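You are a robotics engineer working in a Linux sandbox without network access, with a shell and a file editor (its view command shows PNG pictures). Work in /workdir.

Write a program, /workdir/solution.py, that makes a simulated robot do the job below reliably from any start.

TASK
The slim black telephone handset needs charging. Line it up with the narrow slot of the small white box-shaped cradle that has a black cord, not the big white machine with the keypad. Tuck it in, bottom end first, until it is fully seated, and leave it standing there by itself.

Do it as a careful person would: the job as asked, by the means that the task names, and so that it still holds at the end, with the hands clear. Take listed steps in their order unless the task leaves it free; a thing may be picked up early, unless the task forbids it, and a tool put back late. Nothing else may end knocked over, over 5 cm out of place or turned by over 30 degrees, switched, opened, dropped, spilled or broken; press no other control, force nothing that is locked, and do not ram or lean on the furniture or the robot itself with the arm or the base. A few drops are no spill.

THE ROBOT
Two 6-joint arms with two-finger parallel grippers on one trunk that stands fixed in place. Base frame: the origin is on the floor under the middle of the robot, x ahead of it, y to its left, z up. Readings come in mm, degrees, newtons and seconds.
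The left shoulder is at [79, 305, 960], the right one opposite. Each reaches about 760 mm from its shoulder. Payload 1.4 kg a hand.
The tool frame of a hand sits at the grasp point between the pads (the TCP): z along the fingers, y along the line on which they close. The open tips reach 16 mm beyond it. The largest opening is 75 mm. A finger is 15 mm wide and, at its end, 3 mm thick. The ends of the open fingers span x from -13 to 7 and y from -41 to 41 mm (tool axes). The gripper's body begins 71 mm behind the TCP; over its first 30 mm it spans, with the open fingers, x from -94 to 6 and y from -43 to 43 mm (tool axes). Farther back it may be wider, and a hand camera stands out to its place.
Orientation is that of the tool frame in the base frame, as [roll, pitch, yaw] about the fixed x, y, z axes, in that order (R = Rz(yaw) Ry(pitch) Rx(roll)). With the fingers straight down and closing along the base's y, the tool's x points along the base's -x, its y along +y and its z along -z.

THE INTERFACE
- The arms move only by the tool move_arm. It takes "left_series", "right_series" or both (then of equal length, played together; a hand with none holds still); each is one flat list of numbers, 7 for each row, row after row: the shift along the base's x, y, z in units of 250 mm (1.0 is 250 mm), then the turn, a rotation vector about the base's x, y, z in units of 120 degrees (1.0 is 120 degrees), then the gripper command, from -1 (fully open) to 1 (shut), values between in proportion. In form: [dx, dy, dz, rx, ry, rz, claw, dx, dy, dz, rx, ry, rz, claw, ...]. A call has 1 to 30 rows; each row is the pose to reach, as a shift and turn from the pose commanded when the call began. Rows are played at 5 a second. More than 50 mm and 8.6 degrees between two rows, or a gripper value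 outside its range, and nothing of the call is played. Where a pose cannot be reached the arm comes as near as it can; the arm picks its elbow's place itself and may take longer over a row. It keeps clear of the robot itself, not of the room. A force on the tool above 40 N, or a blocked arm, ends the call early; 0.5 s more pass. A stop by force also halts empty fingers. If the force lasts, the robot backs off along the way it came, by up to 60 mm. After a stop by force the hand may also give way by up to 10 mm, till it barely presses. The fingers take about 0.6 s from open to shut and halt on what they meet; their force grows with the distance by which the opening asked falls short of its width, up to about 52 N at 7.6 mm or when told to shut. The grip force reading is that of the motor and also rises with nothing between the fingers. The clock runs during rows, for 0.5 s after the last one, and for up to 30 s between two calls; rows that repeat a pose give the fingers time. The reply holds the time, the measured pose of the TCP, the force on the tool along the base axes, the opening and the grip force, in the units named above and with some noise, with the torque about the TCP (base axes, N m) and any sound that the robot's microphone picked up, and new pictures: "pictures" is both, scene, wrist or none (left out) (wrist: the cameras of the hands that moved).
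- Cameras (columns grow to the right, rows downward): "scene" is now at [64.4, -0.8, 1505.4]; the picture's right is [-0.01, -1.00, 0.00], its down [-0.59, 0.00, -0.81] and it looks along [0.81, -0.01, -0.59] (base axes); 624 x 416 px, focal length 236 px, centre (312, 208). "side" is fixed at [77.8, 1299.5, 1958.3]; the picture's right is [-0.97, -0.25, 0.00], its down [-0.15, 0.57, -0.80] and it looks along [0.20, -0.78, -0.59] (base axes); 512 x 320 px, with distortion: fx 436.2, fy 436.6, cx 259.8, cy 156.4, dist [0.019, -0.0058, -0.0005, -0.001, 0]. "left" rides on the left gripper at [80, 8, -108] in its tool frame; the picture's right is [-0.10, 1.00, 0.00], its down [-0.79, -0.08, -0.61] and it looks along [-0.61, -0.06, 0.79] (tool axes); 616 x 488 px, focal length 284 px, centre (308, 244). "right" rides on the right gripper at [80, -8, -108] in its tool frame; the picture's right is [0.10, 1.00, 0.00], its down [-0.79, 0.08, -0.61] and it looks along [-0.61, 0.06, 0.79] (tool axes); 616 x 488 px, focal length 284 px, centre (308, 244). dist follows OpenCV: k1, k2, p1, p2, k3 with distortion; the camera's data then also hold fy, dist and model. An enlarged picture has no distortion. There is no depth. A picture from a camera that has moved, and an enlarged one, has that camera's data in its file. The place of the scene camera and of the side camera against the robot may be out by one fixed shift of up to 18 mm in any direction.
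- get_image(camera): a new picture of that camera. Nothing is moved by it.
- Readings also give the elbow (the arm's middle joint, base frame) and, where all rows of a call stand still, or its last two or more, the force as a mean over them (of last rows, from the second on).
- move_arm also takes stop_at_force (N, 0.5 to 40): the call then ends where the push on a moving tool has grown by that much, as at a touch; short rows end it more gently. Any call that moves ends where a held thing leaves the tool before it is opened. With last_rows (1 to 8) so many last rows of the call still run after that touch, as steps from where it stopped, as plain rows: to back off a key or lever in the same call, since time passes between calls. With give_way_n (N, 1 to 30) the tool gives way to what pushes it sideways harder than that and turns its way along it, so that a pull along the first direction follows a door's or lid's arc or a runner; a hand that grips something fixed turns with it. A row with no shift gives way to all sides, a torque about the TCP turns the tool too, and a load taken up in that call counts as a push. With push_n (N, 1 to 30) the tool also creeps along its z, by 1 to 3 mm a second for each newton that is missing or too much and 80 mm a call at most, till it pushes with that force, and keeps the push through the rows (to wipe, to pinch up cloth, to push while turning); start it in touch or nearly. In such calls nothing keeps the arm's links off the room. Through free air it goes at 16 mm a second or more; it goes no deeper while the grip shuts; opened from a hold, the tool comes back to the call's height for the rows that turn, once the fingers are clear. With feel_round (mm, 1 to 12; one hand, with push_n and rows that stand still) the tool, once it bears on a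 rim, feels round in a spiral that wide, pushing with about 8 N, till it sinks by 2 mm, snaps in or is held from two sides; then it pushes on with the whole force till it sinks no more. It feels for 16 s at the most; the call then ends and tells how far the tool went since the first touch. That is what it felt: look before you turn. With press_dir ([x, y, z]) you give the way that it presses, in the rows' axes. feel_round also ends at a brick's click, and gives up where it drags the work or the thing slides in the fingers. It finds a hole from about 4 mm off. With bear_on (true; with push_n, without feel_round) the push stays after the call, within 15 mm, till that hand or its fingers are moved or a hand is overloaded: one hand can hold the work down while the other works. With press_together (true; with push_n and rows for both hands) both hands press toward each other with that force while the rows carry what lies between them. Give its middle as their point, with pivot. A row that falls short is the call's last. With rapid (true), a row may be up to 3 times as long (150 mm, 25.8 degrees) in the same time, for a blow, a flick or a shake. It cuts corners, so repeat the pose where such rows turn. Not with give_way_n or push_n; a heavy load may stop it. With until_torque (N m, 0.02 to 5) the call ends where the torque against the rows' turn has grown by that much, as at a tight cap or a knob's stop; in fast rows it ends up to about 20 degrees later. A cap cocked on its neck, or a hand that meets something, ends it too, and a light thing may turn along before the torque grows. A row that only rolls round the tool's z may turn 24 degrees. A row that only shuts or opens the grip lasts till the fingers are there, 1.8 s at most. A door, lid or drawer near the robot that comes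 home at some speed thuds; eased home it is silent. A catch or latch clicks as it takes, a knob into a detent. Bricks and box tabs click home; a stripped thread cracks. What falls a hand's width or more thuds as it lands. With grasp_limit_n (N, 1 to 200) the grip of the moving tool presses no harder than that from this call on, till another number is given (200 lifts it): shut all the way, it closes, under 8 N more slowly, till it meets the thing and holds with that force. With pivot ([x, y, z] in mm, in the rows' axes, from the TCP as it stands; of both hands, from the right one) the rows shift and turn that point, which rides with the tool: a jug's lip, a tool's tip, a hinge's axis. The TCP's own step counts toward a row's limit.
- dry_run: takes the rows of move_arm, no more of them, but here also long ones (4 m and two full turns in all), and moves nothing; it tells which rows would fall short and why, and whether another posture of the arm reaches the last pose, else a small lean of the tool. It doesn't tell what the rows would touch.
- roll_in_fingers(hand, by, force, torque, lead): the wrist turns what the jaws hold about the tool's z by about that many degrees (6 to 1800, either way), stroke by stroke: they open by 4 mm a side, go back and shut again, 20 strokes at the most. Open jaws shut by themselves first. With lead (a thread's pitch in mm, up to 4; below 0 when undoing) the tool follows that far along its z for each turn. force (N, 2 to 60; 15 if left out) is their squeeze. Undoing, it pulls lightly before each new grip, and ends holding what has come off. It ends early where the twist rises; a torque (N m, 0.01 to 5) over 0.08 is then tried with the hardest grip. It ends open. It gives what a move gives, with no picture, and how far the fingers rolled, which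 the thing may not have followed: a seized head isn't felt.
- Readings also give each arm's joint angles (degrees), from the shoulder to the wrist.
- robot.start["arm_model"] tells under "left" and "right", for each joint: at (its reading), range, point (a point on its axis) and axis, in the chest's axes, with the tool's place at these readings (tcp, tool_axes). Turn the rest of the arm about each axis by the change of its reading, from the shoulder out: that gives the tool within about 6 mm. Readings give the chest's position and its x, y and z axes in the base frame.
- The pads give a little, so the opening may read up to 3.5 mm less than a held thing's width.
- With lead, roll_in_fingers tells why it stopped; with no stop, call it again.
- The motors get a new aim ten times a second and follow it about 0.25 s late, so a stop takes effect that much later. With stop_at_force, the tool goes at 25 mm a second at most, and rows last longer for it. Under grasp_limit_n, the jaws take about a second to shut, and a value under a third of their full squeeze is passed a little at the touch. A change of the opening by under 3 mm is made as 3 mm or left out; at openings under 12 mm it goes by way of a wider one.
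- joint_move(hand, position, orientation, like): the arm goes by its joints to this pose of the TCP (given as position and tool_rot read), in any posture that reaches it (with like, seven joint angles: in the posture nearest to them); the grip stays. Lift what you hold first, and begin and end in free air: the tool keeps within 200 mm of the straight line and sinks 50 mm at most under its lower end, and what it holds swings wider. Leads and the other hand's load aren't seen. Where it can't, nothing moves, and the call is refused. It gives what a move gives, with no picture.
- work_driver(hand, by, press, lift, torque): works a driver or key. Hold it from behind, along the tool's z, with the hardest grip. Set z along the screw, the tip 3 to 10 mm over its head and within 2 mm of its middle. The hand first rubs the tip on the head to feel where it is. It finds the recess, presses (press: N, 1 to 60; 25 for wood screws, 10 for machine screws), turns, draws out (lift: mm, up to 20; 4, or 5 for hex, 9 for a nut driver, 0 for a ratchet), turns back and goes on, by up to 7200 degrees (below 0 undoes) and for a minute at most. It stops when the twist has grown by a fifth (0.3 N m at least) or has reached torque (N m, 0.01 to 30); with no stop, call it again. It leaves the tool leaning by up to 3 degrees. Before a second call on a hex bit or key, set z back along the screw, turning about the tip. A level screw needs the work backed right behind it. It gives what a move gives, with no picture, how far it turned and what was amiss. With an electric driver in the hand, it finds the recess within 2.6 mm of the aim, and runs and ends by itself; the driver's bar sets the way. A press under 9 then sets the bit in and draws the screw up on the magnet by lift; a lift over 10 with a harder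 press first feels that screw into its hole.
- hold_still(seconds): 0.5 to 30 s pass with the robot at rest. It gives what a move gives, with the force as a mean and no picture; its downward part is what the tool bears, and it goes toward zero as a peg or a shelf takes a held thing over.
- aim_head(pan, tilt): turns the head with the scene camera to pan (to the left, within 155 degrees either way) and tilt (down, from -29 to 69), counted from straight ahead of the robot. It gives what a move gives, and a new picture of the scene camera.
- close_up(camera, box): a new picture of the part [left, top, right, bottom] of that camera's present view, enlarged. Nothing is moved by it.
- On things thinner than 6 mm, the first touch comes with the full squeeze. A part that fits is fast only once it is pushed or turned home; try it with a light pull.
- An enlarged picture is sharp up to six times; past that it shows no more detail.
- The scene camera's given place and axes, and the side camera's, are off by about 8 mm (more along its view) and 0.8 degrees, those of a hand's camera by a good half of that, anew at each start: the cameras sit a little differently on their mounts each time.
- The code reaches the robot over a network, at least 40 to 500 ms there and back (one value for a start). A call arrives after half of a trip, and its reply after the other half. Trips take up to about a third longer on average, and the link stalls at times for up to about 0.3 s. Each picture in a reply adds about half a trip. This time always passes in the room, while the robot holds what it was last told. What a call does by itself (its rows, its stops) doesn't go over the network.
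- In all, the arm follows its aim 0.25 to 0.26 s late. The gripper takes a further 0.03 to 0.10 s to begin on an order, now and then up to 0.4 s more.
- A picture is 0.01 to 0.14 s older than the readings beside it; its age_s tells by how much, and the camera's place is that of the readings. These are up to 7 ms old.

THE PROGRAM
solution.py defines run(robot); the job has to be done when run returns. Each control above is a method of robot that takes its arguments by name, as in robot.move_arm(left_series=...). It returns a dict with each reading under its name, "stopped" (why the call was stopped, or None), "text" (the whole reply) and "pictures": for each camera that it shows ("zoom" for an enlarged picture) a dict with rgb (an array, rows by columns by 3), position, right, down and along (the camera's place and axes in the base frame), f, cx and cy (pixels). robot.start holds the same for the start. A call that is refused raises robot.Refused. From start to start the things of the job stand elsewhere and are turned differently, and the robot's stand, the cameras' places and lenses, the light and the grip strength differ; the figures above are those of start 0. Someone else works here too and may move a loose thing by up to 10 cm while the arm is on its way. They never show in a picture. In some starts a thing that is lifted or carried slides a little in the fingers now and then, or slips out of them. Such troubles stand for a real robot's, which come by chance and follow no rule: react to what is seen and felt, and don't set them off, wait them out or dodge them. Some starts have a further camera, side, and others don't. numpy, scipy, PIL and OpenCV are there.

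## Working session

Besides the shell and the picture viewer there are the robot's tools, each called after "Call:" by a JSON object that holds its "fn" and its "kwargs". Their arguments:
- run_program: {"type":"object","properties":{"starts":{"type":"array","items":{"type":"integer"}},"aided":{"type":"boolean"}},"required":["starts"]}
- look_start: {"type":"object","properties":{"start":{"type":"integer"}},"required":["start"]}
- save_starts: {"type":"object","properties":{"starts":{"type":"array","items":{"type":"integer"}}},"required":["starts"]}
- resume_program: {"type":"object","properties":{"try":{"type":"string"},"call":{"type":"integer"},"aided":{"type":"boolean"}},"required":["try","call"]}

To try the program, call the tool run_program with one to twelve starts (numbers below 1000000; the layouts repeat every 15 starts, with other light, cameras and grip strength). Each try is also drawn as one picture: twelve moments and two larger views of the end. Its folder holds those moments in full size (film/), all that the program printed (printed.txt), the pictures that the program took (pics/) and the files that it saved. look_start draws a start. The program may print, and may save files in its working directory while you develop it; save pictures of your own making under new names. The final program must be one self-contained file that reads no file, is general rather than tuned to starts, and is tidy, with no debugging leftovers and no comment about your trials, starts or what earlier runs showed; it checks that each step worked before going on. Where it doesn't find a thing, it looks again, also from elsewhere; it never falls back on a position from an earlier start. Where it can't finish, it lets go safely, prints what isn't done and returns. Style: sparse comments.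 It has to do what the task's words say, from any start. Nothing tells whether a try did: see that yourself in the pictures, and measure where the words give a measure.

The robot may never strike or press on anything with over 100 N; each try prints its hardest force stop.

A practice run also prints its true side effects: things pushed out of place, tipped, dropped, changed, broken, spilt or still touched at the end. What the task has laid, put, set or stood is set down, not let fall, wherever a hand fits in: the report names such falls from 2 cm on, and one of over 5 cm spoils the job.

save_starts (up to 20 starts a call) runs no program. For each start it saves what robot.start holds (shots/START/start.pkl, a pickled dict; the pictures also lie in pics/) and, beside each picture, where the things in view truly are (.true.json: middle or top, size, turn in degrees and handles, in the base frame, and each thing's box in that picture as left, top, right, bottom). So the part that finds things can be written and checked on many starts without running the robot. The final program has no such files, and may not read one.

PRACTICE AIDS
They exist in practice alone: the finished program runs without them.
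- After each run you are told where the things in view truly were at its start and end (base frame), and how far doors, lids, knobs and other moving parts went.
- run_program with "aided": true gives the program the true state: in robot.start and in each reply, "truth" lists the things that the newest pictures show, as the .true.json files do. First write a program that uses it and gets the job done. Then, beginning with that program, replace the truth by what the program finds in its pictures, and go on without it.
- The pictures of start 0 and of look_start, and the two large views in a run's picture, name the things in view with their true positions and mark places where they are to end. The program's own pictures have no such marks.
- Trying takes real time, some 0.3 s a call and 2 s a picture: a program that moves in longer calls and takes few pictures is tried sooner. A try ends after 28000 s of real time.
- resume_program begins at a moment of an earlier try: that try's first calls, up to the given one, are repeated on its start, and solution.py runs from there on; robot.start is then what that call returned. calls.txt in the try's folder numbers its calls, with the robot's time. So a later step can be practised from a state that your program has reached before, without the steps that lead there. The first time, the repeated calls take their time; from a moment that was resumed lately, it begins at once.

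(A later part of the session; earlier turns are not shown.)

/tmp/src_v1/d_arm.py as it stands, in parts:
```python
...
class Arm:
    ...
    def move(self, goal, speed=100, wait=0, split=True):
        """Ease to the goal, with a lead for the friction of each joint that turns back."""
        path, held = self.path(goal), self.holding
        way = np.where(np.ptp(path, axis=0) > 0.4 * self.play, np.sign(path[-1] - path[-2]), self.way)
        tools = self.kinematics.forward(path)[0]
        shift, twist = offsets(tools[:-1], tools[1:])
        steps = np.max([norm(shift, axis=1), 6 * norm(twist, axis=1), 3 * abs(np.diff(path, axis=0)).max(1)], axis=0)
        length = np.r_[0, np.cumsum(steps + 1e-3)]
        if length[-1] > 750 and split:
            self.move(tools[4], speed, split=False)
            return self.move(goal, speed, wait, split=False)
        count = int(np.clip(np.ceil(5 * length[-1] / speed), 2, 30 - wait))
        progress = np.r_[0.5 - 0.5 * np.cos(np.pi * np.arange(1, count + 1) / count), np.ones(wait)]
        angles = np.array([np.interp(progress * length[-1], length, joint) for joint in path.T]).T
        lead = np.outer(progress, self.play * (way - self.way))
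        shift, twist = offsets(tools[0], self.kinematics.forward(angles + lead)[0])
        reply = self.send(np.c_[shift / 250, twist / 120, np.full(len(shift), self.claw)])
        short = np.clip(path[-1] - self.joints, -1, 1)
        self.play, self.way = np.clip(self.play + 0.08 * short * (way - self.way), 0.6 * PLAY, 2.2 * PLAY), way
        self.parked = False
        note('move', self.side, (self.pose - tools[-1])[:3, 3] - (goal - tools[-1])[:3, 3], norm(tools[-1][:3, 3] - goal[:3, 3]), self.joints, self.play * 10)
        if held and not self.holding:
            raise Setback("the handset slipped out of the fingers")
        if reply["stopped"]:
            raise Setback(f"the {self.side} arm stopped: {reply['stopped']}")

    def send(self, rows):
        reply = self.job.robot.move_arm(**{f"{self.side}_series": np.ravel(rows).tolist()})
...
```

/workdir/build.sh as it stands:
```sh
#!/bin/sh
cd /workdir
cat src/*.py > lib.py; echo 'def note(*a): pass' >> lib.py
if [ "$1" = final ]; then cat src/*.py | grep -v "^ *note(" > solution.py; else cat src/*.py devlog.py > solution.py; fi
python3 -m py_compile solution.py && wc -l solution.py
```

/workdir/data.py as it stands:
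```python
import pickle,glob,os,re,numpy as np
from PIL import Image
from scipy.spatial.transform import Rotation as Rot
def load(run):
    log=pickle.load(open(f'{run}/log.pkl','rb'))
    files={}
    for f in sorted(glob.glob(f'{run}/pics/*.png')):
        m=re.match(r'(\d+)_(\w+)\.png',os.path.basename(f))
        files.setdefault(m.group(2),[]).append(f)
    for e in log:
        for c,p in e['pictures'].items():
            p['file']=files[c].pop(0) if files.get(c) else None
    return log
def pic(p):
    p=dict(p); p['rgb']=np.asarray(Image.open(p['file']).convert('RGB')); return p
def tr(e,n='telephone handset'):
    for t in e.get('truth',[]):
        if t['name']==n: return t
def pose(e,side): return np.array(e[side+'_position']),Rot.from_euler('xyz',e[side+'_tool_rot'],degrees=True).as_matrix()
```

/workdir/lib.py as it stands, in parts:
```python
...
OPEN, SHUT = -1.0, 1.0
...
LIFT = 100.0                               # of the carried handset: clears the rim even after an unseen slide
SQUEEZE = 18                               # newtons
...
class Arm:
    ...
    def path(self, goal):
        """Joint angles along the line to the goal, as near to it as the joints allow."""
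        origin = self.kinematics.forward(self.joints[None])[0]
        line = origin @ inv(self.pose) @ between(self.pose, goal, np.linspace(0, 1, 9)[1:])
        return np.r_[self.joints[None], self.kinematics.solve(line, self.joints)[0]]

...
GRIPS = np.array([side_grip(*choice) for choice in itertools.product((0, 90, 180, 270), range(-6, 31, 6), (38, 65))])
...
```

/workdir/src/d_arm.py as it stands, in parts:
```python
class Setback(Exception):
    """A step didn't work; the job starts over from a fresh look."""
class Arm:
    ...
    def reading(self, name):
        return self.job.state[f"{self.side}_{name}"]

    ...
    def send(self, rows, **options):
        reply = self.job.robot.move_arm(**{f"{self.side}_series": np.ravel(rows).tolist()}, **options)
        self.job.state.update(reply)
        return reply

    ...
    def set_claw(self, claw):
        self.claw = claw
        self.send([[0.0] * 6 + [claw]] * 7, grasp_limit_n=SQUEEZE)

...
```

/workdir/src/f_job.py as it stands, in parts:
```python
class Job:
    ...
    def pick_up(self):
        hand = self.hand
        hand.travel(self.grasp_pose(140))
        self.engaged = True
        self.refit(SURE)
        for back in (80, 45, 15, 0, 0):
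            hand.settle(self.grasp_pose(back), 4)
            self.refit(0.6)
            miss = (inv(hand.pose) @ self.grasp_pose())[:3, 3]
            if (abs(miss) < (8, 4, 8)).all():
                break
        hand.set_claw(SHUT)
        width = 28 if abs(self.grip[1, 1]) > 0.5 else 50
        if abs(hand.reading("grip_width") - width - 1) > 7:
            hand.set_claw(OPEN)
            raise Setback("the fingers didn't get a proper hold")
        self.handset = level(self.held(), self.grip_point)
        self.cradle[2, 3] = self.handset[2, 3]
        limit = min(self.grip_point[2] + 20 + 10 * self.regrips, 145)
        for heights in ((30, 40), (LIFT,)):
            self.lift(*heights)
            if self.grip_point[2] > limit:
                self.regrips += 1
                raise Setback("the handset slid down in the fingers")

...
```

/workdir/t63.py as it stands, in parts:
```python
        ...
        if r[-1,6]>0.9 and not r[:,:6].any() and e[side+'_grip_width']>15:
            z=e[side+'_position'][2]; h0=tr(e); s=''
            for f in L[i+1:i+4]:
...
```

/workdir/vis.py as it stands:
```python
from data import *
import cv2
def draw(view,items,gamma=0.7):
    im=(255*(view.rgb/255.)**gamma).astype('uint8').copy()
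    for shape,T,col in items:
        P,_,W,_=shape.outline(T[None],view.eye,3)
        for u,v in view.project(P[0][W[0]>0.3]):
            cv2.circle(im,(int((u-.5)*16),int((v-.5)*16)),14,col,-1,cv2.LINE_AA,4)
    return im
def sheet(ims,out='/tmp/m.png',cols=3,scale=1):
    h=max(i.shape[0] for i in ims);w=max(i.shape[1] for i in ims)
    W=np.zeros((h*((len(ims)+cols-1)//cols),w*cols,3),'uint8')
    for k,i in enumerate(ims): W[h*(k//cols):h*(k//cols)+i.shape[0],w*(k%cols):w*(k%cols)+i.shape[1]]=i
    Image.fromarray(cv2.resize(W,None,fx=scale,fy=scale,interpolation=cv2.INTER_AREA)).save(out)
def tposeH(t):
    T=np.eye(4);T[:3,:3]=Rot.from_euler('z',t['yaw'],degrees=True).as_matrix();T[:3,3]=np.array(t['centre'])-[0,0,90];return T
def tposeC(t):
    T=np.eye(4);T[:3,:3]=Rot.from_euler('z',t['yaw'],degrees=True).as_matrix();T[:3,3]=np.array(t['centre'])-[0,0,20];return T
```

View /tmp/m.png

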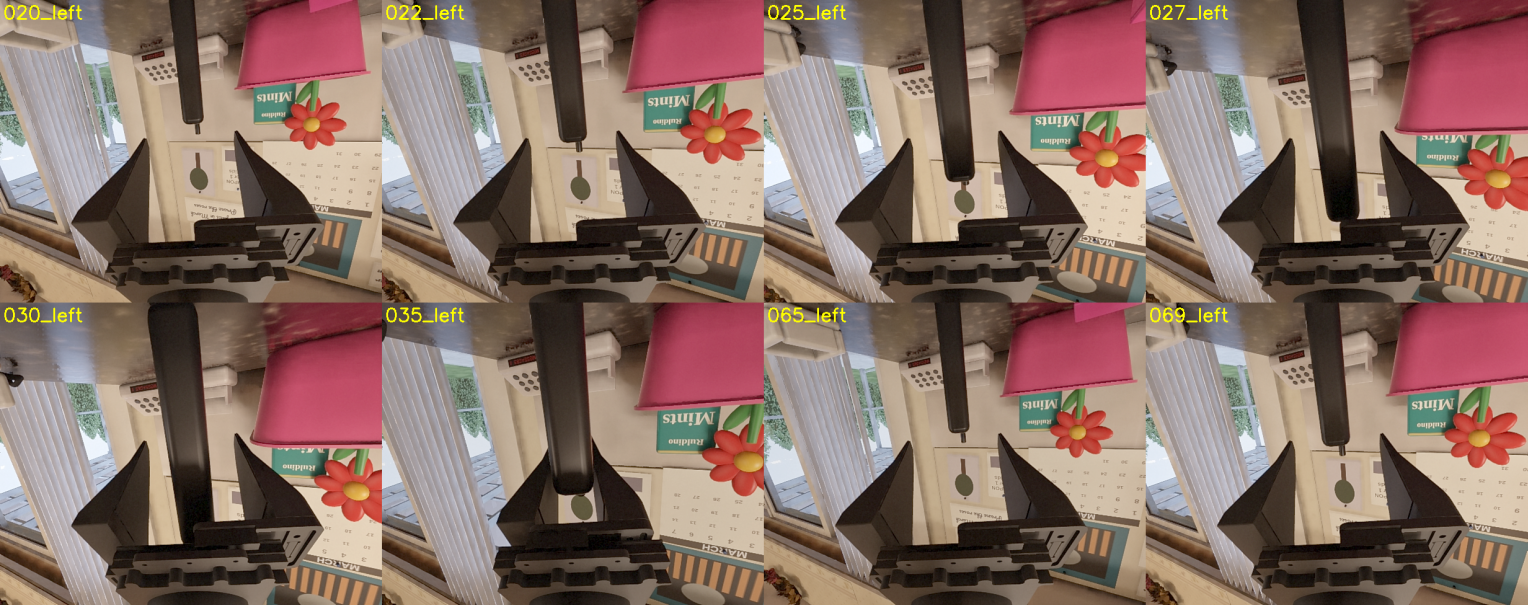

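```bash
cd /workdir && python3 - <<'E'
import glob,json,numpy as np,cv2
from vis import *
fs=['runs/027_start407/pics/%s_left.png'%k for k in ('030','035','076','081')]
ims=[]
for f in fs:
    j=json.load(open(f[:-3]+'json')); print(f[-12:],j['position'],j['along'])
    im=(255*(np.array(Image.open(f).convert('RGB'))/255.)**.5).astype('uint8').copy(); cv2.putText(im,f[-12:-4],(5,30),0,1,(255,255,0),2); ims.append(im)
sheet(ims,cols=2,scale=1)
E
cat t63.py; python3 t63.py 024 2>&1 | tail -60
```

```text
030_left.png [503.6, 164.6, 981.6] [0.8556, -0.3943, 0.3354]
035_left.png [507.5, 162.0, 1030.4] [0.8528, -0.3969, 0.3393]
076_left.png [504.1, 167.8, 988.6] [0.852, -0.4035, 0.3334]
081_left.png [506.7, 167.9, 1026.5] [0.8558, -0.4034, 0.3237]
from rep import *
import os
for run in sorted([r for r in glob.glob('runs/0*_start*') if r[5:8]>=sys.argv[1]]):
    if not os.path.exists(run+'/log.pkl'): continue
    L=load(run)
    for i,e in enumerate(L):
        if e['call']!='move_arm' or 'truth' not in e: continue
        k=[k for k in e['kw'] if 'series' in k][0]; side=k.split('_')[0]; r=np.reshape(e['kw'][k],(-1,7))
        if r[-1,6]>0.9 and not r[:,:6].any() and e[side+'_grip_width']>15:
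            z=e[side+'_position'][2]; h0=tr(e); s=''
            for f in L[i+1:i+4]:
                if f['call']!='move_arm' or k not in f['kw']: break
                r=np.reshape(f['kw'][k],(-1,7)); h=tr(f)
                s+=' | cmd%3.0f up%4.0f H%4.0f t%2.0f F%5.1f g%4.1f'%(r[-1,2]*250,f[side+'_position'][2]-z,h['centre'][2]-h0['centre'][2] if h else np.nan,h['tilt'] if h else np.nan,f[side+'_contact_force'][2],f[side+'_grip_width'])
            print(run[5:].ljust(12),'%3d'%i,'F%5.1f'%e[side+'_contact_force'][2],s)
024_start103  24 F -0.5  | cmd 34 up  12 H   0 t 4 F -0.1 g27.8 | cmd 22 up  30 H   0 t 3 F -0.2 g27.8 | cmd 40 up  75 H  44 t 3 F -6.4 g27.8
024_start103  65 F -0.4  | cmd 33 up   3 H   1 t 5 F -3.6 g27.8 | cmd 31 up  28 H  19 t 4 F -5.1 g28.0 | cmd 42 up  87 H  79 t 4 F -5.4 g27.8
024_start302  24 F  1.0  | cmd 39 up   5 H   3 t 4 F -5.4 g27.8 | cmd 33 up  44 H   2 t 1 F -2.1 g27.8 | cmd 24 up  78 H  38 t 2 F -4.6 g27.8
024_start302  62 F  2.1  | cmd 42 up   8 H   4 t 2 F -4.2 g27.8 | cmd 29 up  32 H  27 t 2 F -3.5 g27.8 | cmd 50 up  90 H  85 t 2 F -4.4 g27.8
024_start306  27 F  0.0  | cmd  0 up   0 H  -1 t 1 F  0.4 g74.5 | cmd  0 up   0 H  -1 t 1 F  0.0 g74.5 | cmd 44 up  50 H  -1 t 0 F  0.2 g74.5
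024_start306  56 F  0.5  | cmd 40 up   4 H   3 t 6 F -4.4 g28.0 | cmd 29 up  40 H   1 t 0 F -3.3 g28.0 | cmd 45 up  79 H  40 t 1 F -5.8 g28.0
024_start306  96 F  2.5  | cmd 41 up   7 H   6 t 4 F -4.0 g28.0 | cmd 32 up  38 H  36 t 1 F -2.4 g28.0 | cmd 43 up  84 H  82 t 1 F -5.6 g28.0
024_start311  25 F  0.3  | cmd 36 up   4 H   2 t 2 F -2.9 g50.5 | cmd 30 up  29 H  27 t 2 F -3.8 g50.5 | cmd 43 up  88 H  86 t 3 F -7.3 g50.4
024_start311  69 F -0.8  | cmd 26 up  12 H  12 t 2 F -3.7 g27.8 | cmd 22 up  37 H  36 t 2 F -0.6 g27.8 | cmd 41 up  82 H  83 t 2 F -5.4 g27.8
024_start51   25 F  0.5  | cmd 31 up  16 H  17 t 2 F -4.9 g27.8 | cmd 17 up  33 H  32 t 0 F -1.3 g27.8 | cmd 41 up  87 H  88 t 1 F -7.6 g27.8
024_start56   25 F  0.0  | cmd 21 up   3 H   3 t 4 F -3.5 g49.9 | cmd 44 up  35 H  33 t 1 F -4.1 g49.9 | cmd 34 up  83 H  82 t 0 F -3.6 g49.9
024_start56   64 F  0.9  | cmd 43 up  29 H   0 t 1 F -0.7 g27.8 | cmd  7 up  30 H   1 t 0 F -2.4 g27.8 | cmd 44 up  81 H  52 t 0 F -2.0 g27.8
024_start56  102 F  1.0  | cmd 36 up  17 H  16 t 1 F -3.7 g27.8 | cmd 18 up  33 H  33 t 1 F -4.6 g27.8 | cmd 52 up  85 H  81 t 2 F -4.5 g27.8
024_start67   29 F -0.4  | cmd 26 up  13 H  13 t 1 F -3.4 g28.6 | cmd 21 up  36 H  37 t 2 F -5.6 g28.4 | cmd 31 up  80 H  81 t 1 F -4.7 g28.4
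024_start71   26 F -1.0  | cmd 34 up  10 H   9 t 2 F -3.8 g27.8 | cmd 24 up  33 H  32 t 1 F -4.1 g27.8 | cmd 39 up  86 H  85 t 2 F -5.0 g27.8
024_start71   68 F -0.1  | cmd 22 up   8 H   8 t 4 F -1.8 g27.8 | cmd 39 up  32 H  31 t 2 F -5.6 g27.8 | cmd 39 up  86 H  83 t 2 F -4.6 g27.8
025_start100  32 F  1.5  | cmd 39 up   4 H   2 t 4 F -4.7 g27.8 | cmd 31 up  33 H  31 t 3 F -3.4 g27.8 | cmd 35 up  89 H  85 t 3 F -6.6 g27.8
025_start202  27 F  1.2  | cmd 32 up   4 H   3 t 1 F -3.6 g27.8 | cmd 33 up  37 H  34 t 3 F -5.3 g27.8 | cmd 34 up  82 H  82 t 3 F -7.1 g27.8
025_start302  26 F  1.1  | cmd 32 up   2 H   2 t 5 F -4.1 g27.8 | cmd 35 up  37 H  32 t 1 F -2.0 g27.8 | cmd 31 up  84 H  80 t 1 F -4.7 g27.8
025_start306  26 F  0.2  | cmd 42 up  16 H  16 t 2 F -6.2 g28.0 | cmd 20 up  30 H  29 t 1 F -6.0 g28.0 | cmd 39 up  87 H  87 t 0 F -7.2 g28.0
025_start45   27 F  0.5  | cmd 37 up  18 H   0 t 0 F  0.0 g27.9 | cmd 16 up  26 H   8 t 0 F -4.8 g27.9 | cmd 59 up  87 H  35 t 1 F -4.2 g27.9
025_start45   65 F  0.3  | cmd 38 up  10 H   9 t 3 F -4.9 g27.9 | cmd 28 up  36 H  33 t 1 F -3.2 g27.9 | cmd 47 up  86 H  81 t 3 F -4.5 g27.9
025_start45  112 F  0.8  | cmd 35 up   6 H   5 t 3 F -4.3 g27.9 | cmd 31 up  36 H  35 t 1 F -5.0 g27.9 | cmd 34 up  78 H  77 t 1 F -4.2 g27.9
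025_start45  164 F  1.6  | cmd 34 up   3 H   3 t 4 F -6.0 g27.9 | cmd 34 up  36 H  34 t 1 F -4.9 g27.9 | cmd 37 up  77 H  76 t 1 F -4.1 g27.9
025_start45  213 F  1.1  | cmd 37 up   6 H   5 t 3 F -2.4 g27.9 | cmd 28 up  35 H  34 t 1 F -4.0 g27.9 | cmd 50 up  85 H  84 t 1 F -4.3 g27.9
025_start67   30 F  0.8  | cmd 39 up   8 H   7 t 2 F -3.1 g27.9 | cmd 26 up  33 H  31 t 1 F -3.9 g27.9 | cmd 35 up  86 H  86 t 1 F -5.4 g27.9
026_start103  26 F  0.7  | cmd 41 up   5 H   2 t 5 F -4.0 g27.8 | cmd 35 up  45 H  43 t 4 F -2.2 g27.8 | cmd 38 up  97 H  96 t 4 F -4.6 g27.8
026_start203  28 F  0.7  | cmd 35 up   4 H   2 t 6 F -3.6 g27.8 | cmd 36 up  41 H  39 t 3 F -1.3 g27.8 | cmd 59 up 100 H  99 t 3 F -6.1 g27.8
026_start311  26 F  0.4  | cmd 43 up   3 H   0 t 3 F -4.4 g50.4 | cmd 37 up  56 H   0 t 2 F -3.8 g35.8 | cmd  0 up  56 H  -1 t 0 F -0.8 g74.5
026_start311  61 F -0.3  | cmd 36 up  26 H  26 t 2 F -5.7 g50.0 | cmd 16 up  42 H  42 t 1 F -3.5 g50.0 | cmd 58 up 101 H 101 t 1 F -6.0 g50.0
026_start311 103 F  0.6  | cmd 46 up  11 H  10 t 3 F -5.5 g27.8 | cmd 29 up  40 H  39 t 1 F -5.1 g27.8 | cmd 45 up 101 H 101 t 1 F -3.7 g27.8
026_start45   26 F  0.3  | cmd 37 up  15 H   0 t 0 F -3.4 g28.6 | cmd 25 up  38 H  22 t 2 F -3.7 g27.9 | cmd 49 up 103 H   1 t 2 F  1.4 g13.3
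026_start45   56 F -0.5  | cmd 35 up  13 H  12 t 3 F -3.7 g27.9 | cmd 27 up  39 H  38 t 1 F -3.9 g27.9 | cmd 50 up  96 H  93 t 1 F -3.3 g27.9
026_start51   28 F -0.3  | cmd 38 up  12 H   0 t 0 F -3.8 g28.3 | cmd 28 up  46 H   5 t 1 F -2.1 g27.8 | cmd 40 up  95 H  55 t 1 F -5.7 g27.8
026_start51   70 F -0.4  | cmd 34 up  13 H   0 t 0 F -2.6 g28.3 | cmd 27 up  32 H  18 t 1 F -1.8 g27.8 | cmd 57 up 106 H  92 t 4 F -5.0 g27.8
026_start52   27 F  1.0  | cmd 39 up   6 H   4 t 3 F -3.4 g27.7 | cmd 34 up  39 H   1 t 2 F -2.6 g28.5 | cmd 45 up 115 H -76 t90 F  0.4 g 0.0
026_start56   27 F  1.0  | cmd 31 up  13 H  12 t 3 F -5.6 g28.3 | cmd 27 up  39 H  38 t 0 F -6.4 g28.3 | cmd 51 up 104 H  96 t 2 F -5.1 g27.8
026_start56   67 F -0.4  | cmd 36 up  12 H  12 t 3 F -4.9 g27.8 | cmd 28 up  42 H   1 t 2 F -3.0 g27.8 | cmd 48 up  99 H  58 t 2 F -8.5 g27.8
026_start56  109 F  0.7  | cmd 35 up   9 H   8 t 3 F -4.3 g27.8 | cmd 31 up  37 H  37 t 2 F -4.2 g27.8 | cmd 52 up 107 H 107 t 2 F -8.2 g27.8
026_start71   27 F  1.1  | cmd 26 up  13 H  12 t 3 F -3.7 g27.8 | cmd 40 up  38 H  36 t 1 F -4.0 g27.8 | cmd 49 up 100 H 100 t 1 F -5.9 g27.8
026_start71   70 F  0.3  | cmd 37 up  18 H   0 t 0 F -2.9 g28.5 | cmd 23 up  37 H  19 t 1 F -4.2 g27.8 | cmd 52 up 100 H  83 t 3 F -4.5 g27.8
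```

View /tmp/m.png

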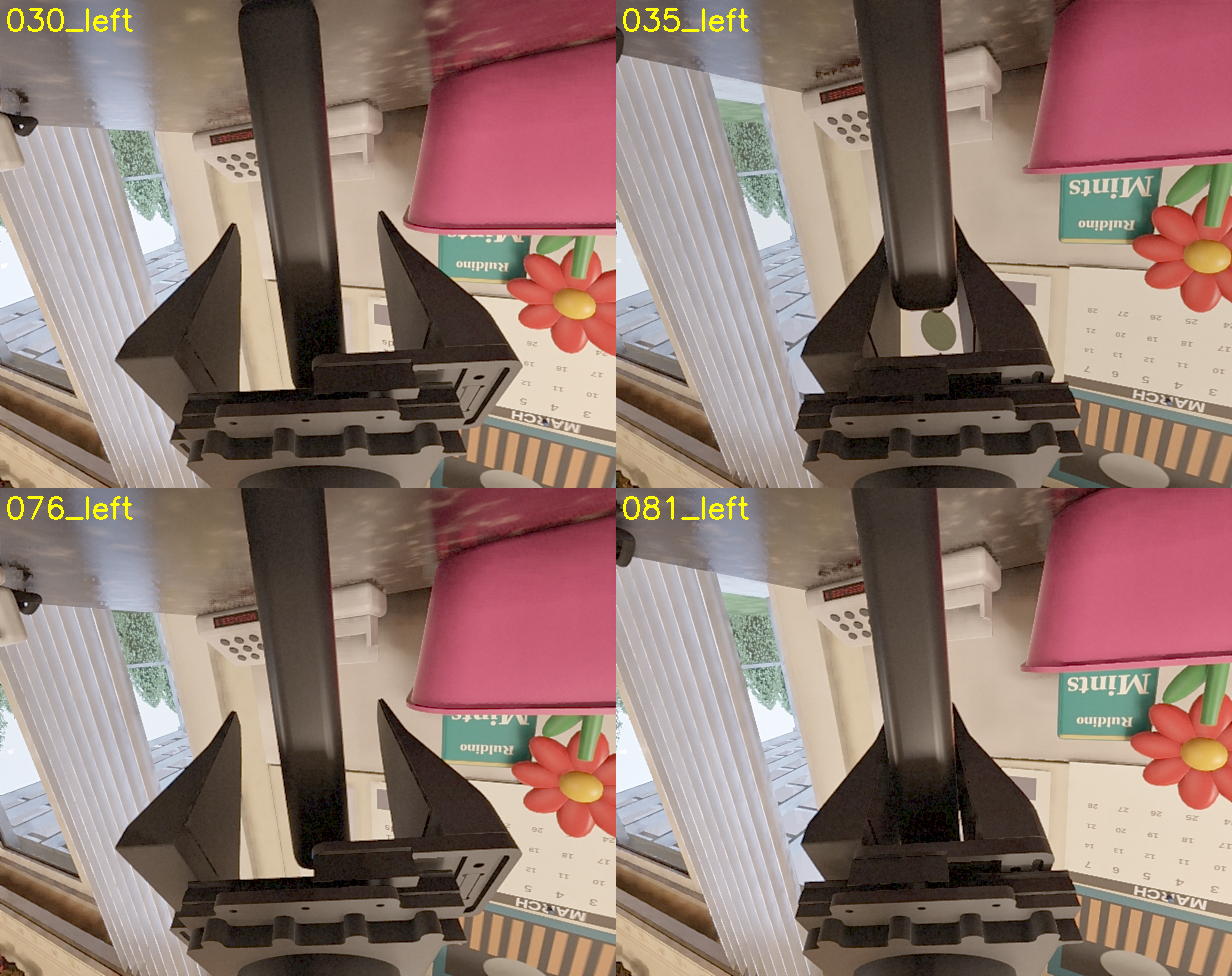

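```bash
cd /workdir && cat > t71.py <<'E'
from rep import *
import os
for run in sorted([r for r in glob.glob('runs/0*_start*') if r[5:8]>=sys.argv[1]]):
    if not os.path.exists(run+'/log.pkl'): continue
    L=load(run)
    for i,e in enumerate(L):
        if e['call']!='move_arm' or 'truth' not in e: continue
        k=[k for k in e['kw'] if 'series' in k][0]; side=k.split('_')[0]; r=np.reshape(e['kw'][k],(-1,7))
        if r[-1,6]>0.9 and not r[:,:6].any() and e[side+'_grip_width']>15:
            z=e[side+'_position'][2]; h0=tr(e); s=''; worst=0
            for f in [e]+L[i+1:i+6]:
                if f['call']=='move_arm' and (k not in f['kw'] or f['kw'][k][-1]<0): break
                h=tr(f); up=f[side+'_position'][2]-z; H=h['centre'][2]-h0['centre'][2] if h else np.nan
                if up-H>worst: worst=up-H
                s+=' |%s%4.1f %3.0f/%3.0f g%4.1f f%4.1f'%(f['call'][0],f['clock']-e['clock'],up,H,f[side+'_grip_width'],f[side+'_grasp_force'])
            if worst>6: print(run[5:].ljust(12),s)
E
python3 t71.py 014
```

```text
Traceback (most recent call last):
  File "/workdir/t71.py", line 13, in <module>
    h=tr(f); up=f[side+'_position'][2]-z; H=h['centre'][2]-h0['centre'][2] if h else np.nan
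                ~^^^^^^^^^^^^^^^^^^
KeyError: 'right_position'
```

```bash
cd /workdir && sed -i "s/^                h=tr(f); up=/                if f['call']!='move_arm': continue\n                h=tr(f); up=/" t71.py && python3 t71.py 014
```

```text
014_start56   |m 0.0   0/  0 g49.9 f49.9 |m 3.0  77/  0 g 0.0 f38.5
014_start56   |m 0.0   0/  0 g27.8 f49.4 |m 2.4  76/  0 g 0.0 f38.9
014_start65   |m 0.0   0/  0 g27.6 f54.1 |m 2.2  69/ 68 g27.6 f54.0 |m 3.2  85/ 82 g27.6 f54.7 |m 7.1  86/ 76 g27.6 f54.7
014_start67   |m 0.0   0/  0 g50.1 f52.8 |m 2.5  82/-44 g 0.0 f30.1
014_start71   |m 0.0   0/  0 g50.0 f49.4 |m 2.7  80/-76 g 0.0 f38.9
015_start103  |m 0.0   0/  0 g27.5 f53.4 |m 2.2  70/ 40 g27.5 f54.1 |m 3.2  85/ 54 g27.5 f54.0 |m 6.2 112/ 82 g27.5 f54.0
015_start107  |m 0.0   0/  0 g27.5 f50.3 |m 2.6  60/  1 g 6.9 f50.2
017_start103  |m 0.0   0/  0 g27.8 f15.6 |m 2.2  74/ 29 g27.8 f15.6 |m 5.2 124/ 80 g27.8 f15.2 |m10.4 121/ 76 g27.8 f15.2
017_start203  |m 0.0   0/  0 g27.8 f16.4 |m 3.3  82/ -1 g 0.0 f23.1
017_start203  |m 0.0   0/  0 g27.8 f16.1 |m 2.3  54/ 51 g27.8 f16.6 |m 3.5  93/ 91 g27.8 f16.4 |m 8.4 109/101 g27.8 f16.7 |m 9.5  98/ 89 g27.8 f16.8
017_start45   |m 0.0   0/  0 g27.9 f15.3 |m 2.2  74/ 41 g27.2 f15.3 |m 4.9  71/ 37 g27.2 f15.3 |m 5.9  86/ 50 g27.2 f15.0 |m 6.9  77/ 42 g27.2 f15.3
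017_start45   |m 0.0   0/  0 g27.9 f14.4 |m 2.2  71/ 71 g27.9 f14.7 |m 3.3  88/ 87 g27.9 f14.6 |m 8.3  91/ 82 g27.9 f15.4
017_start56   |m 0.0   0/  0 g50.4 f15.3 |m 2.3  65/ 64 g50.4 f15.2 |m 4.5 107/-76 g26.9 f 0.1 |m 7.2  16/-76 g 0.0 f 0.1
017_start67   |m 0.0   0/  0 g28.1 f15.7 |m 3.6  83/-76 g 0.0 f22.7
017_start71   |m 0.0   0/  0 g27.8 f15.0 |m 2.5  73/  0 g 6.7 f 0.0
018_start103  |m 0.0   0/  0 g27.8 f15.4 |m 2.2  63/  0 g28.2 f17.0 |m 3.2  85/ 21 g28.0 f16.4 |m 5.8  99/ 36 g28.0 f16.2 |m 6.8  97/ 34 g28.0 f16.7
018_start51   |m 0.0   0/  0 g27.8 f15.4 |m 2.2  70/ 29 g27.8 f15.4 |m 3.2  82/ 40 g27.8 f15.3 |m 8.1  92/ 51 g27.8 f15.7
018_start52   |m 0.0   0/  0 g28.1 f14.9 |m 2.4  84/  0 g13.3 f 0.1
018_start56   |m 0.0   0/  0 g28.1 f14.4 |m 2.3  63/ 62 g28.1 f14.9 |m 3.5 101/-54 g25.1 f 0.1
019_start45   |m 0.0   0/  0 g28.6 f14.7 |m 1.2  10/ 11 g28.6 f14.1 |m 2.9  36/  4 g27.9 f14.5 |m 4.5  81/ 50 g27.9 f15.0 |m 6.9  95/ 64 g27.9 f14.7
019_start56   |m 0.0   0/  0 g28.3 f14.4 |m 1.8  18/  0 g28.1 f14.7 |m 3.1  27/  9 g28.1 f15.2 |m 5.0  85/ 40 g27.8 f14.7 |m 7.7  99/ 54 g27.8 f14.6
019_start71   |m 0.0   0/  0 g27.8 f15.0 |m 1.3  16/  0 g27.8 f15.2 |m 2.7  28/ 12 g27.8 f14.6 |m 4.6  87/ 70 g27.8 f14.7 |m 7.1  94/ 78 g27.8 f14.8
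020_start103  |m 0.0   0/  0 g27.8 f15.7 |m 1.2   4/  1 g27.8 f15.9 |m 2.6  36/ 28 g27.8 f15.6 |m 4.1  81/ 74 g27.8 f15.4 |m 6.7  90/ 83 g27.8 f15.5
020_start109  |m 0.0   0/  0 g27.9 f18.3 |m 1.3   8/  1 g28.2 f 0.2 |m 2.6  31/ 23 g27.9 f18.1 |m 4.5  85/ 77 g27.9 f17.9 |m 9.5 102/ 97 g27.9 f18.2
023_start302  |m 0.0   0/  0 g27.8 f14.3 |m 1.5   5/  3 g27.8 f14.0 |m 2.9  39/  4 g27.8 f14.6 |m 4.7  78/ 44 g27.8 f14.1 |m 7.8  89/ 53 g27.8 f15.3
023_start311  |m 0.0   0/  0 g51.1 f15.2 |m 1.3  12/ 11 g51.1 f15.1 |m 2.5  36/ 35 g51.1 f14.5 |m 4.6  86/ 85 g50.2 f14.0 |m12.5  82/ 75 g50.2 f14.7
024_start103  |m 0.0   0/  0 g27.8 f15.3 |m 1.3  12/  0 g27.8 f15.3 |m 2.4  30/  0 g27.8 f15.0 |m 4.2  75/ 44 g27.8 f15.5 |m 6.9  64/ 32 g27.8 f15.6
024_start103  |m 0.0   0/  0 g27.8 f16.0 |m 1.2   3/  1 g27.8 f16.0 |m 2.6  28/ 19 g28.0 f16.1 |m 4.4  87/ 79 g27.8 f15.4 |m 6.8  97/ 89 g27.8 f15.8
024_start302  |m 0.0   0/  0 g27.8 f15.0 |m 1.4   5/  3 g27.8 f14.5 |m 2.9  44/  2 g27.8 f14.9 |m 4.7  78/ 38 g27.8 f14.1 |m 7.8  65/ 23 g27.8 f14.9
024_start306  |m 0.0   0/  0 g28.0 f15.8 |m 1.3   4/  3 g28.0 f15.5 |m 2.7  40/  1 g28.0 f15.4 |m 4.4  79/ 40 g28.0 f16.0 |m 7.1  58/ 20 g28.0 f15.9
024_start56   |m 0.0   0/  0 g49.9 f16.1 |m 1.3   3/  3 g49.9 f14.9 |m 2.8  35/ 33 g49.9 f16.1 |m 4.7  83/ 82 g49.9 f15.8 |m11.0  90/ 81 g49.9 f16.0
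024_start56   |m 0.0   0/  0 g28.1 f14.9 |m 1.9  29/  0 g27.8 f14.3 |m 3.2  30/  1 g27.8 f14.8 |m 5.1  81/ 52 g27.8 f15.4 |m 8.1  66/ 37 g27.8 f14.6
025_start45   |m 0.0   0/  0 g28.2 f14.7 |m 1.6  18/  0 g27.9 f15.6 |m 2.7  26/  8 g27.9 f15.1 |m 4.5  87/ 35 g27.9 f15.3 |m 7.5  88/ 36 g27.9 f15.1
026_start311  |m 0.0   0/  0 g50.8 f14.6 |m 1.4   3/  0 g50.4 f15.3 |m 3.4  56/  0 g35.8 f 0.1
026_start311  |m 0.0   0/  0 g50.0 f14.8 |m 1.4  26/ 26 g50.0 f15.3 |m 2.6  42/ 42 g50.0 f15.0 |m 4.8 101/101 g50.0 f15.4 |m11.7  96/ 87 g50.0 f15.2
026_start45   |m 0.0   0/  0 g27.9 f14.9 |m 1.4  15/  0 g28.6 f 0.1 |m 2.5  38/ 22 g27.9 f14.3 |m 4.9 103/  1 g13.3 f 0.1
026_start45   |m 0.0   0/  0 g27.9 f15.3 |m 1.3  13/ 12 g27.9 f15.4 |m 2.5  39/ 38 g27.9 f15.4 |m 4.5  96/ 93 g27.9 f15.2 |m 8.4 107/100 g27.9 f15.4
026_start51   |m 0.0   0/  0 g27.8 f15.2 |m 1.4  12/  0 g28.3 f 0.3 |m 2.7  46/  5 g27.8 f15.2 |m 4.5  95/ 55 g27.8 f15.3 |m 5.8  71/ 30 g27.8 f15.5
026_start51   |m 0.0   0/  0 g27.8 f14.7 |m 1.4  13/  0 g28.3 f 0.3 |m 2.6  32/ 18 g27.8 f14.9 |m 4.6 106/ 92 g27.8 f15.0 |m 8.4  95/ 81 g28.1 f15.2
026_start52   |m 0.0   0/  0 g27.7 f14.6 |m 1.5   6/  4 g27.7 f15.7 |m 2.8  39/  1 g28.5 f 0.0 |m 5.8 115/-76 g 0.0 f 2.8
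026_start56   |m 0.0   0/  0 g28.3 f14.7 |m 1.5  13/ 12 g28.3 f14.4 |m 2.7  39/ 38 g28.3 f14.7 |m 4.9 104/ 96 g27.8 f14.6 |m 8.3 103/ 98 g27.8 f14.5
026_start56   |m 0.0   0/  0 g27.8 f14.9 |m 1.5  12/ 12 g27.8 f14.9 |m 2.8  42/  1 g27.8 f14.9 |m 5.2  99/ 58 g27.8 f14.9 |m 7.4  66/ 24 g27.8 f15.2
026_start71   |m 0.0   0/  0 g27.8 f14.8 |m 1.5  18/  0 g28.5 f 0.1 |m 2.7  37/ 19 g27.8 f14.7 |m 4.8 100/ 83 g27.8 f15.1 |m 7.6 100/ 77 g27.8 f14.6
```

```bash
cd /workdir && cat > t72.py <<'E'
from rep import *
import os
n=0; lo=[]
for run in sorted([r for r in glob.glob('runs/0*_start*') if r[5:8]>='017']):
    if not os.path.exists(run+'/log.pkl'): continue
    L=pickle.load(open(run+'/log.pkl','rb')); shut={'left':False,'right':False}
    for i,e in enumerate(L):
        if e['call']!='move_arm': continue
        k=[k for k in e['kw'] if 'series' in k][0]; shut[k.split('_')[0]]=e['kw'][k][-1]>0
        for s in shut:
            if shut[s] and e[s+'_grip_width']>15:
                n+=1; f=e[s+'_grasp_force']
                if f<11: print(run,i,s,k,e[s+'_grip_width'],f,e['stopped'])
                else: lo.append(f)
print(n,np.percentile(lo,[0,1,50,100]))
E
python3 t72.py; cat src/d_arm.py | sed -n 18,85p; python3 - <<'E'
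from lib import *
print(np.c_[np.degrees(np.arcsin(-GRIPS[:14,2,2])),GRIPS[:14,2,3]].round().T)
E
python3 - <<'E'
import glob,pickle,os,numpy as np
out={}
for r in sorted(glob.glob('/workdir/runs/0*_start*')):
    if r.split('/')[-1][:3]<'019' or not os.path.exists(r+'/notes.pkl'): continue
    N=pickle.load(open(r+'/notes.pkl','rb'))
    out.setdefault(int(r.split('start')[1])%15,[]).append([int(n[4]) for n in N if n[1]=='plan'])
for k in sorted(out): print(k,out[k])
E
```

```text
runs/017_start56 26 right right_series 26.9 0.1 stopped in row 2 (right hand): the held thing left the tool; the commanded pose is now the measured one
runs/018_start56 66 left left_series 25.1 0.1 stopped in row 2 (left hand): the held thing left the tool; the commanded pose is now the measured one
runs/020_start109 27 right right_series 28.2 0.2 None
runs/026_start311 28 right right_series 35.8 0.1 stopped in row 4 (right hand): the held thing left the tool; the commanded pose is now the measured one
runs/026_start45 27 right right_series 28.6 0.1 None
runs/026_start51 29 right right_series 28.3 0.3 None
runs/026_start51 71 right right_series 28.3 0.3 None
runs/026_start52 29 right right_series 28.5 0.0 None
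runs/026_start71 71 right right_series 28.5 0.1 None
1667 [13.  13.7 15.1 19.3]

    @property
    def pose(self):
        R = Rotation.from_euler("xyz", self.reading("tool_rot"), degrees=True).as_matrix()
        return pose(R, self.reading("position"))

    @property
    def joints(self):
        return np.array(self.reading("joint angles"))[self.kinematics.used]

    @property
    def holding(self):
        return self.claw == SHUT and self.reading("grip_width") > 15

    @property
    def low(self):
        return (aloft(self.pose) - self.pose)[2, 3] > 15

    def room(self, goals):
        return self.kinematics.solve(goals)[1]

    def skeleton(self, tools):
        """Balls (x, y, z, radius) along the arm and hand for each of the tool poses."""
        joints = self.kinematics.forward(self.kinematics.solve(tools)[0])[1]
        hand = apply(tools, np.array([(-44, 0, -86), (0, 0, 0), (0, 0, -108), LENS]))
        chain = np.dstack([np.concatenate([joints[:, 1:5], hand], 1),
                           np.tile([45, 45, 40, 40, 55, 35, 20, 20], (len(tools), 1))])
        return np.concatenate([chain[:, :-1] + s * np.diff(chain, axis=1) for s in (0.25, 0.5, 0.75, 1)], 1)

    def path(self, goal):
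        """Joint angles along the line to the goal, as near to it as the joints allow."""
        origin = self.kinematics.forward(self.joints[None])[0]
        line = origin @ inv(self.pose) @ between(self.pose, goal, np.linspace(0, 1, 9)[1:])
        return np.r_[self.joints[None], self.kinematics.solve(line, self.joints)[0]]

    def move(self, goal, speed=100, wait=0, split=True):
        """Ease to the goal, with a lead for the friction of each joint that turns back."""
        path, held = self.path(goal), self.holding
        way = np.where(np.ptp(path, axis=0) > 0.4 * self.play, np.sign(path[-1] - path[-2]), self.way)
        tools = self.kinematics.forward(path)[0]
        shift, twist = offsets(tools[:-1], tools[1:])
        steps = np.max([norm(shift, axis=1), 6 * norm(twist, axis=1), 3 * abs(np.diff(path, axis=0)).max(1)], axis=0)
        length = np.r_[0, np.cumsum(steps + 1e-3)]
        if length[-1] > 750 and split:
            self.move(tools[4], speed, split=False)
            return self.move(goal, speed, wait, split=False)
        count = int(np.clip(np.ceil(5 * length[-1] / speed), 3, 30 - wait))
        progress = np.r_[0.5 - 0.5 * np.cos(np.pi * np.arange(1, count + 1) / count), np.ones(wait)]
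        angles = np.array([np.interp(progress * length[-1], length, joint) for joint in path.T]).T
        lead = np.outer(progress, self.play * (way - self.way))
        shift, twist = offsets(tools[0], self.kinematics.forward(angles + lead)[0])
        reply = self.send(np.c_[shift / 250, twist / 120, np.full(len(shift), self.claw)])
        short = np.clip(path[-1] - self.joints, -1, 1)
        self.play, self.way = np.clip(self.play + 0.08 * short * (way - self.way), 0.6 * PLAY, 2.2 * PLAY), way
        self.parked = False
        note('move', self.side, (self.pose - tools[-1])[:3, 3] - (goal - tools[-1])[:3, 3], norm(tools[-1][:3, 3] - goal[:3, 3]), self.joints, self.play * 10)
        if held and (not self.holding or "left the tool" in str(reply["stopped"])):
            self.set_claw(OPEN)
            raise Setback("the handset slipped out of the fingers")
        if reply["stopped"]:
            raise Setback(f"the {self.side} arm stopped: {reply['stopped']}")

    def send(self, rows, **options):
        reply = self.job.robot.move_arm(**{f"{self.side}_series": np.ravel(rows).tolist()}, **options)
        self.job.state.update(reply)
        return reply

    def settle(self, goal, tolerance, speed=60, tries=3):
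[[ -6.  -6.   0.   0.   6.   6.  12.  12.  18.  18.  24.  24.  30.  30.]
 [129. 135. 118. 135. 106. 133.  94. 121.  90. 108. 106. 106. 116. 116.]]
0 [[90, 90, 90, 90, 90], [90], [90, 90, 90, 90, 90], [93, 90]]
2 [[], [105, 90], [90], [90, 90], [90]]
3 [[93]]
4 [[90]]
6 [[93, 105], [90, 90, 93], [105], [105], [90, 90]]
7 [[106], [106], [118], [106], [106], [106], [106, 93, 90, 93]]
8 [[93]]
10 [[90], [93], [93]]
11 [[93, 90], [90, 90], [90, 90], [90, 90], [106, 105], [93, 90, 93], [105, 105], [118, 90, 90], [105, 107, 90], [105, 105]]
12 [[90]]
13 [[90], [90, 90], [90]]
14 [[90]]
```

```bash
cd /workdir && python3 - <<'E'
import re
p='src/d_arm.py'; s=open(p).read()
s=s.replace('''        return self.claw == SHUT and self.reading("grip_width") > 15
''','''        return self.claw == SHUT and self.reading("grip_width") > 15 and self.reading("grasp_force") > SQUEEZE / 3
''')
s=s.replace('''        if held and (not self.holding or "left the tool" in str(reply["stopped"])):
            self.set_claw(OPEN)
            raise Setback("the handset slipped out of the fingers")
''','''        if held and not self.holding:
            self.send([[0.0] * 6 + [SHUT]])    # read again: opening on a false alarm would drop it
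        if held and (not self.holding or "left the tool" in str(reply["stopped"])):
            self.set_claw(OPEN)
            raise Setback("the fingers lost their hold on the handset")
''')
open(p,'w').write(s)
p='src/f_job.py'; s=open(p).read()
s=s.replace("for heights in ((30, 40), (LIFT,)):","for heights in ((30, 38, 55), (LIFT,)):")
open(p,'w').write(s)
E
diff -r old/src_v5 src; ./build.sh
```

```text
diff -r old/src_v5/d_arm.py src/d_arm.py
30c30
<         return self.claw == SHUT and self.reading("grip_width") > 15
---
>         return self.claw == SHUT and self.reading("grip_width") > 15 and self.reading("grasp_force") > SQUEEZE / 3
73a74,75
>         if held and not self.holding:
>             self.send([[0.0] * 6 + [SHUT]])    # read again: opening on a false alarm would drop it
76c78
<             raise Setback("the handset slipped out of the fingers")
---
>             raise Setback("the fingers lost their hold on the handset")
diff -r old/src_v5/f_job.py src/f_job.py
119c119
<         for heights in ((30, 40), (LIFT,)):
---
>         for heights in ((30, 38, 55), (LIFT,)):
1114 solution.py
```

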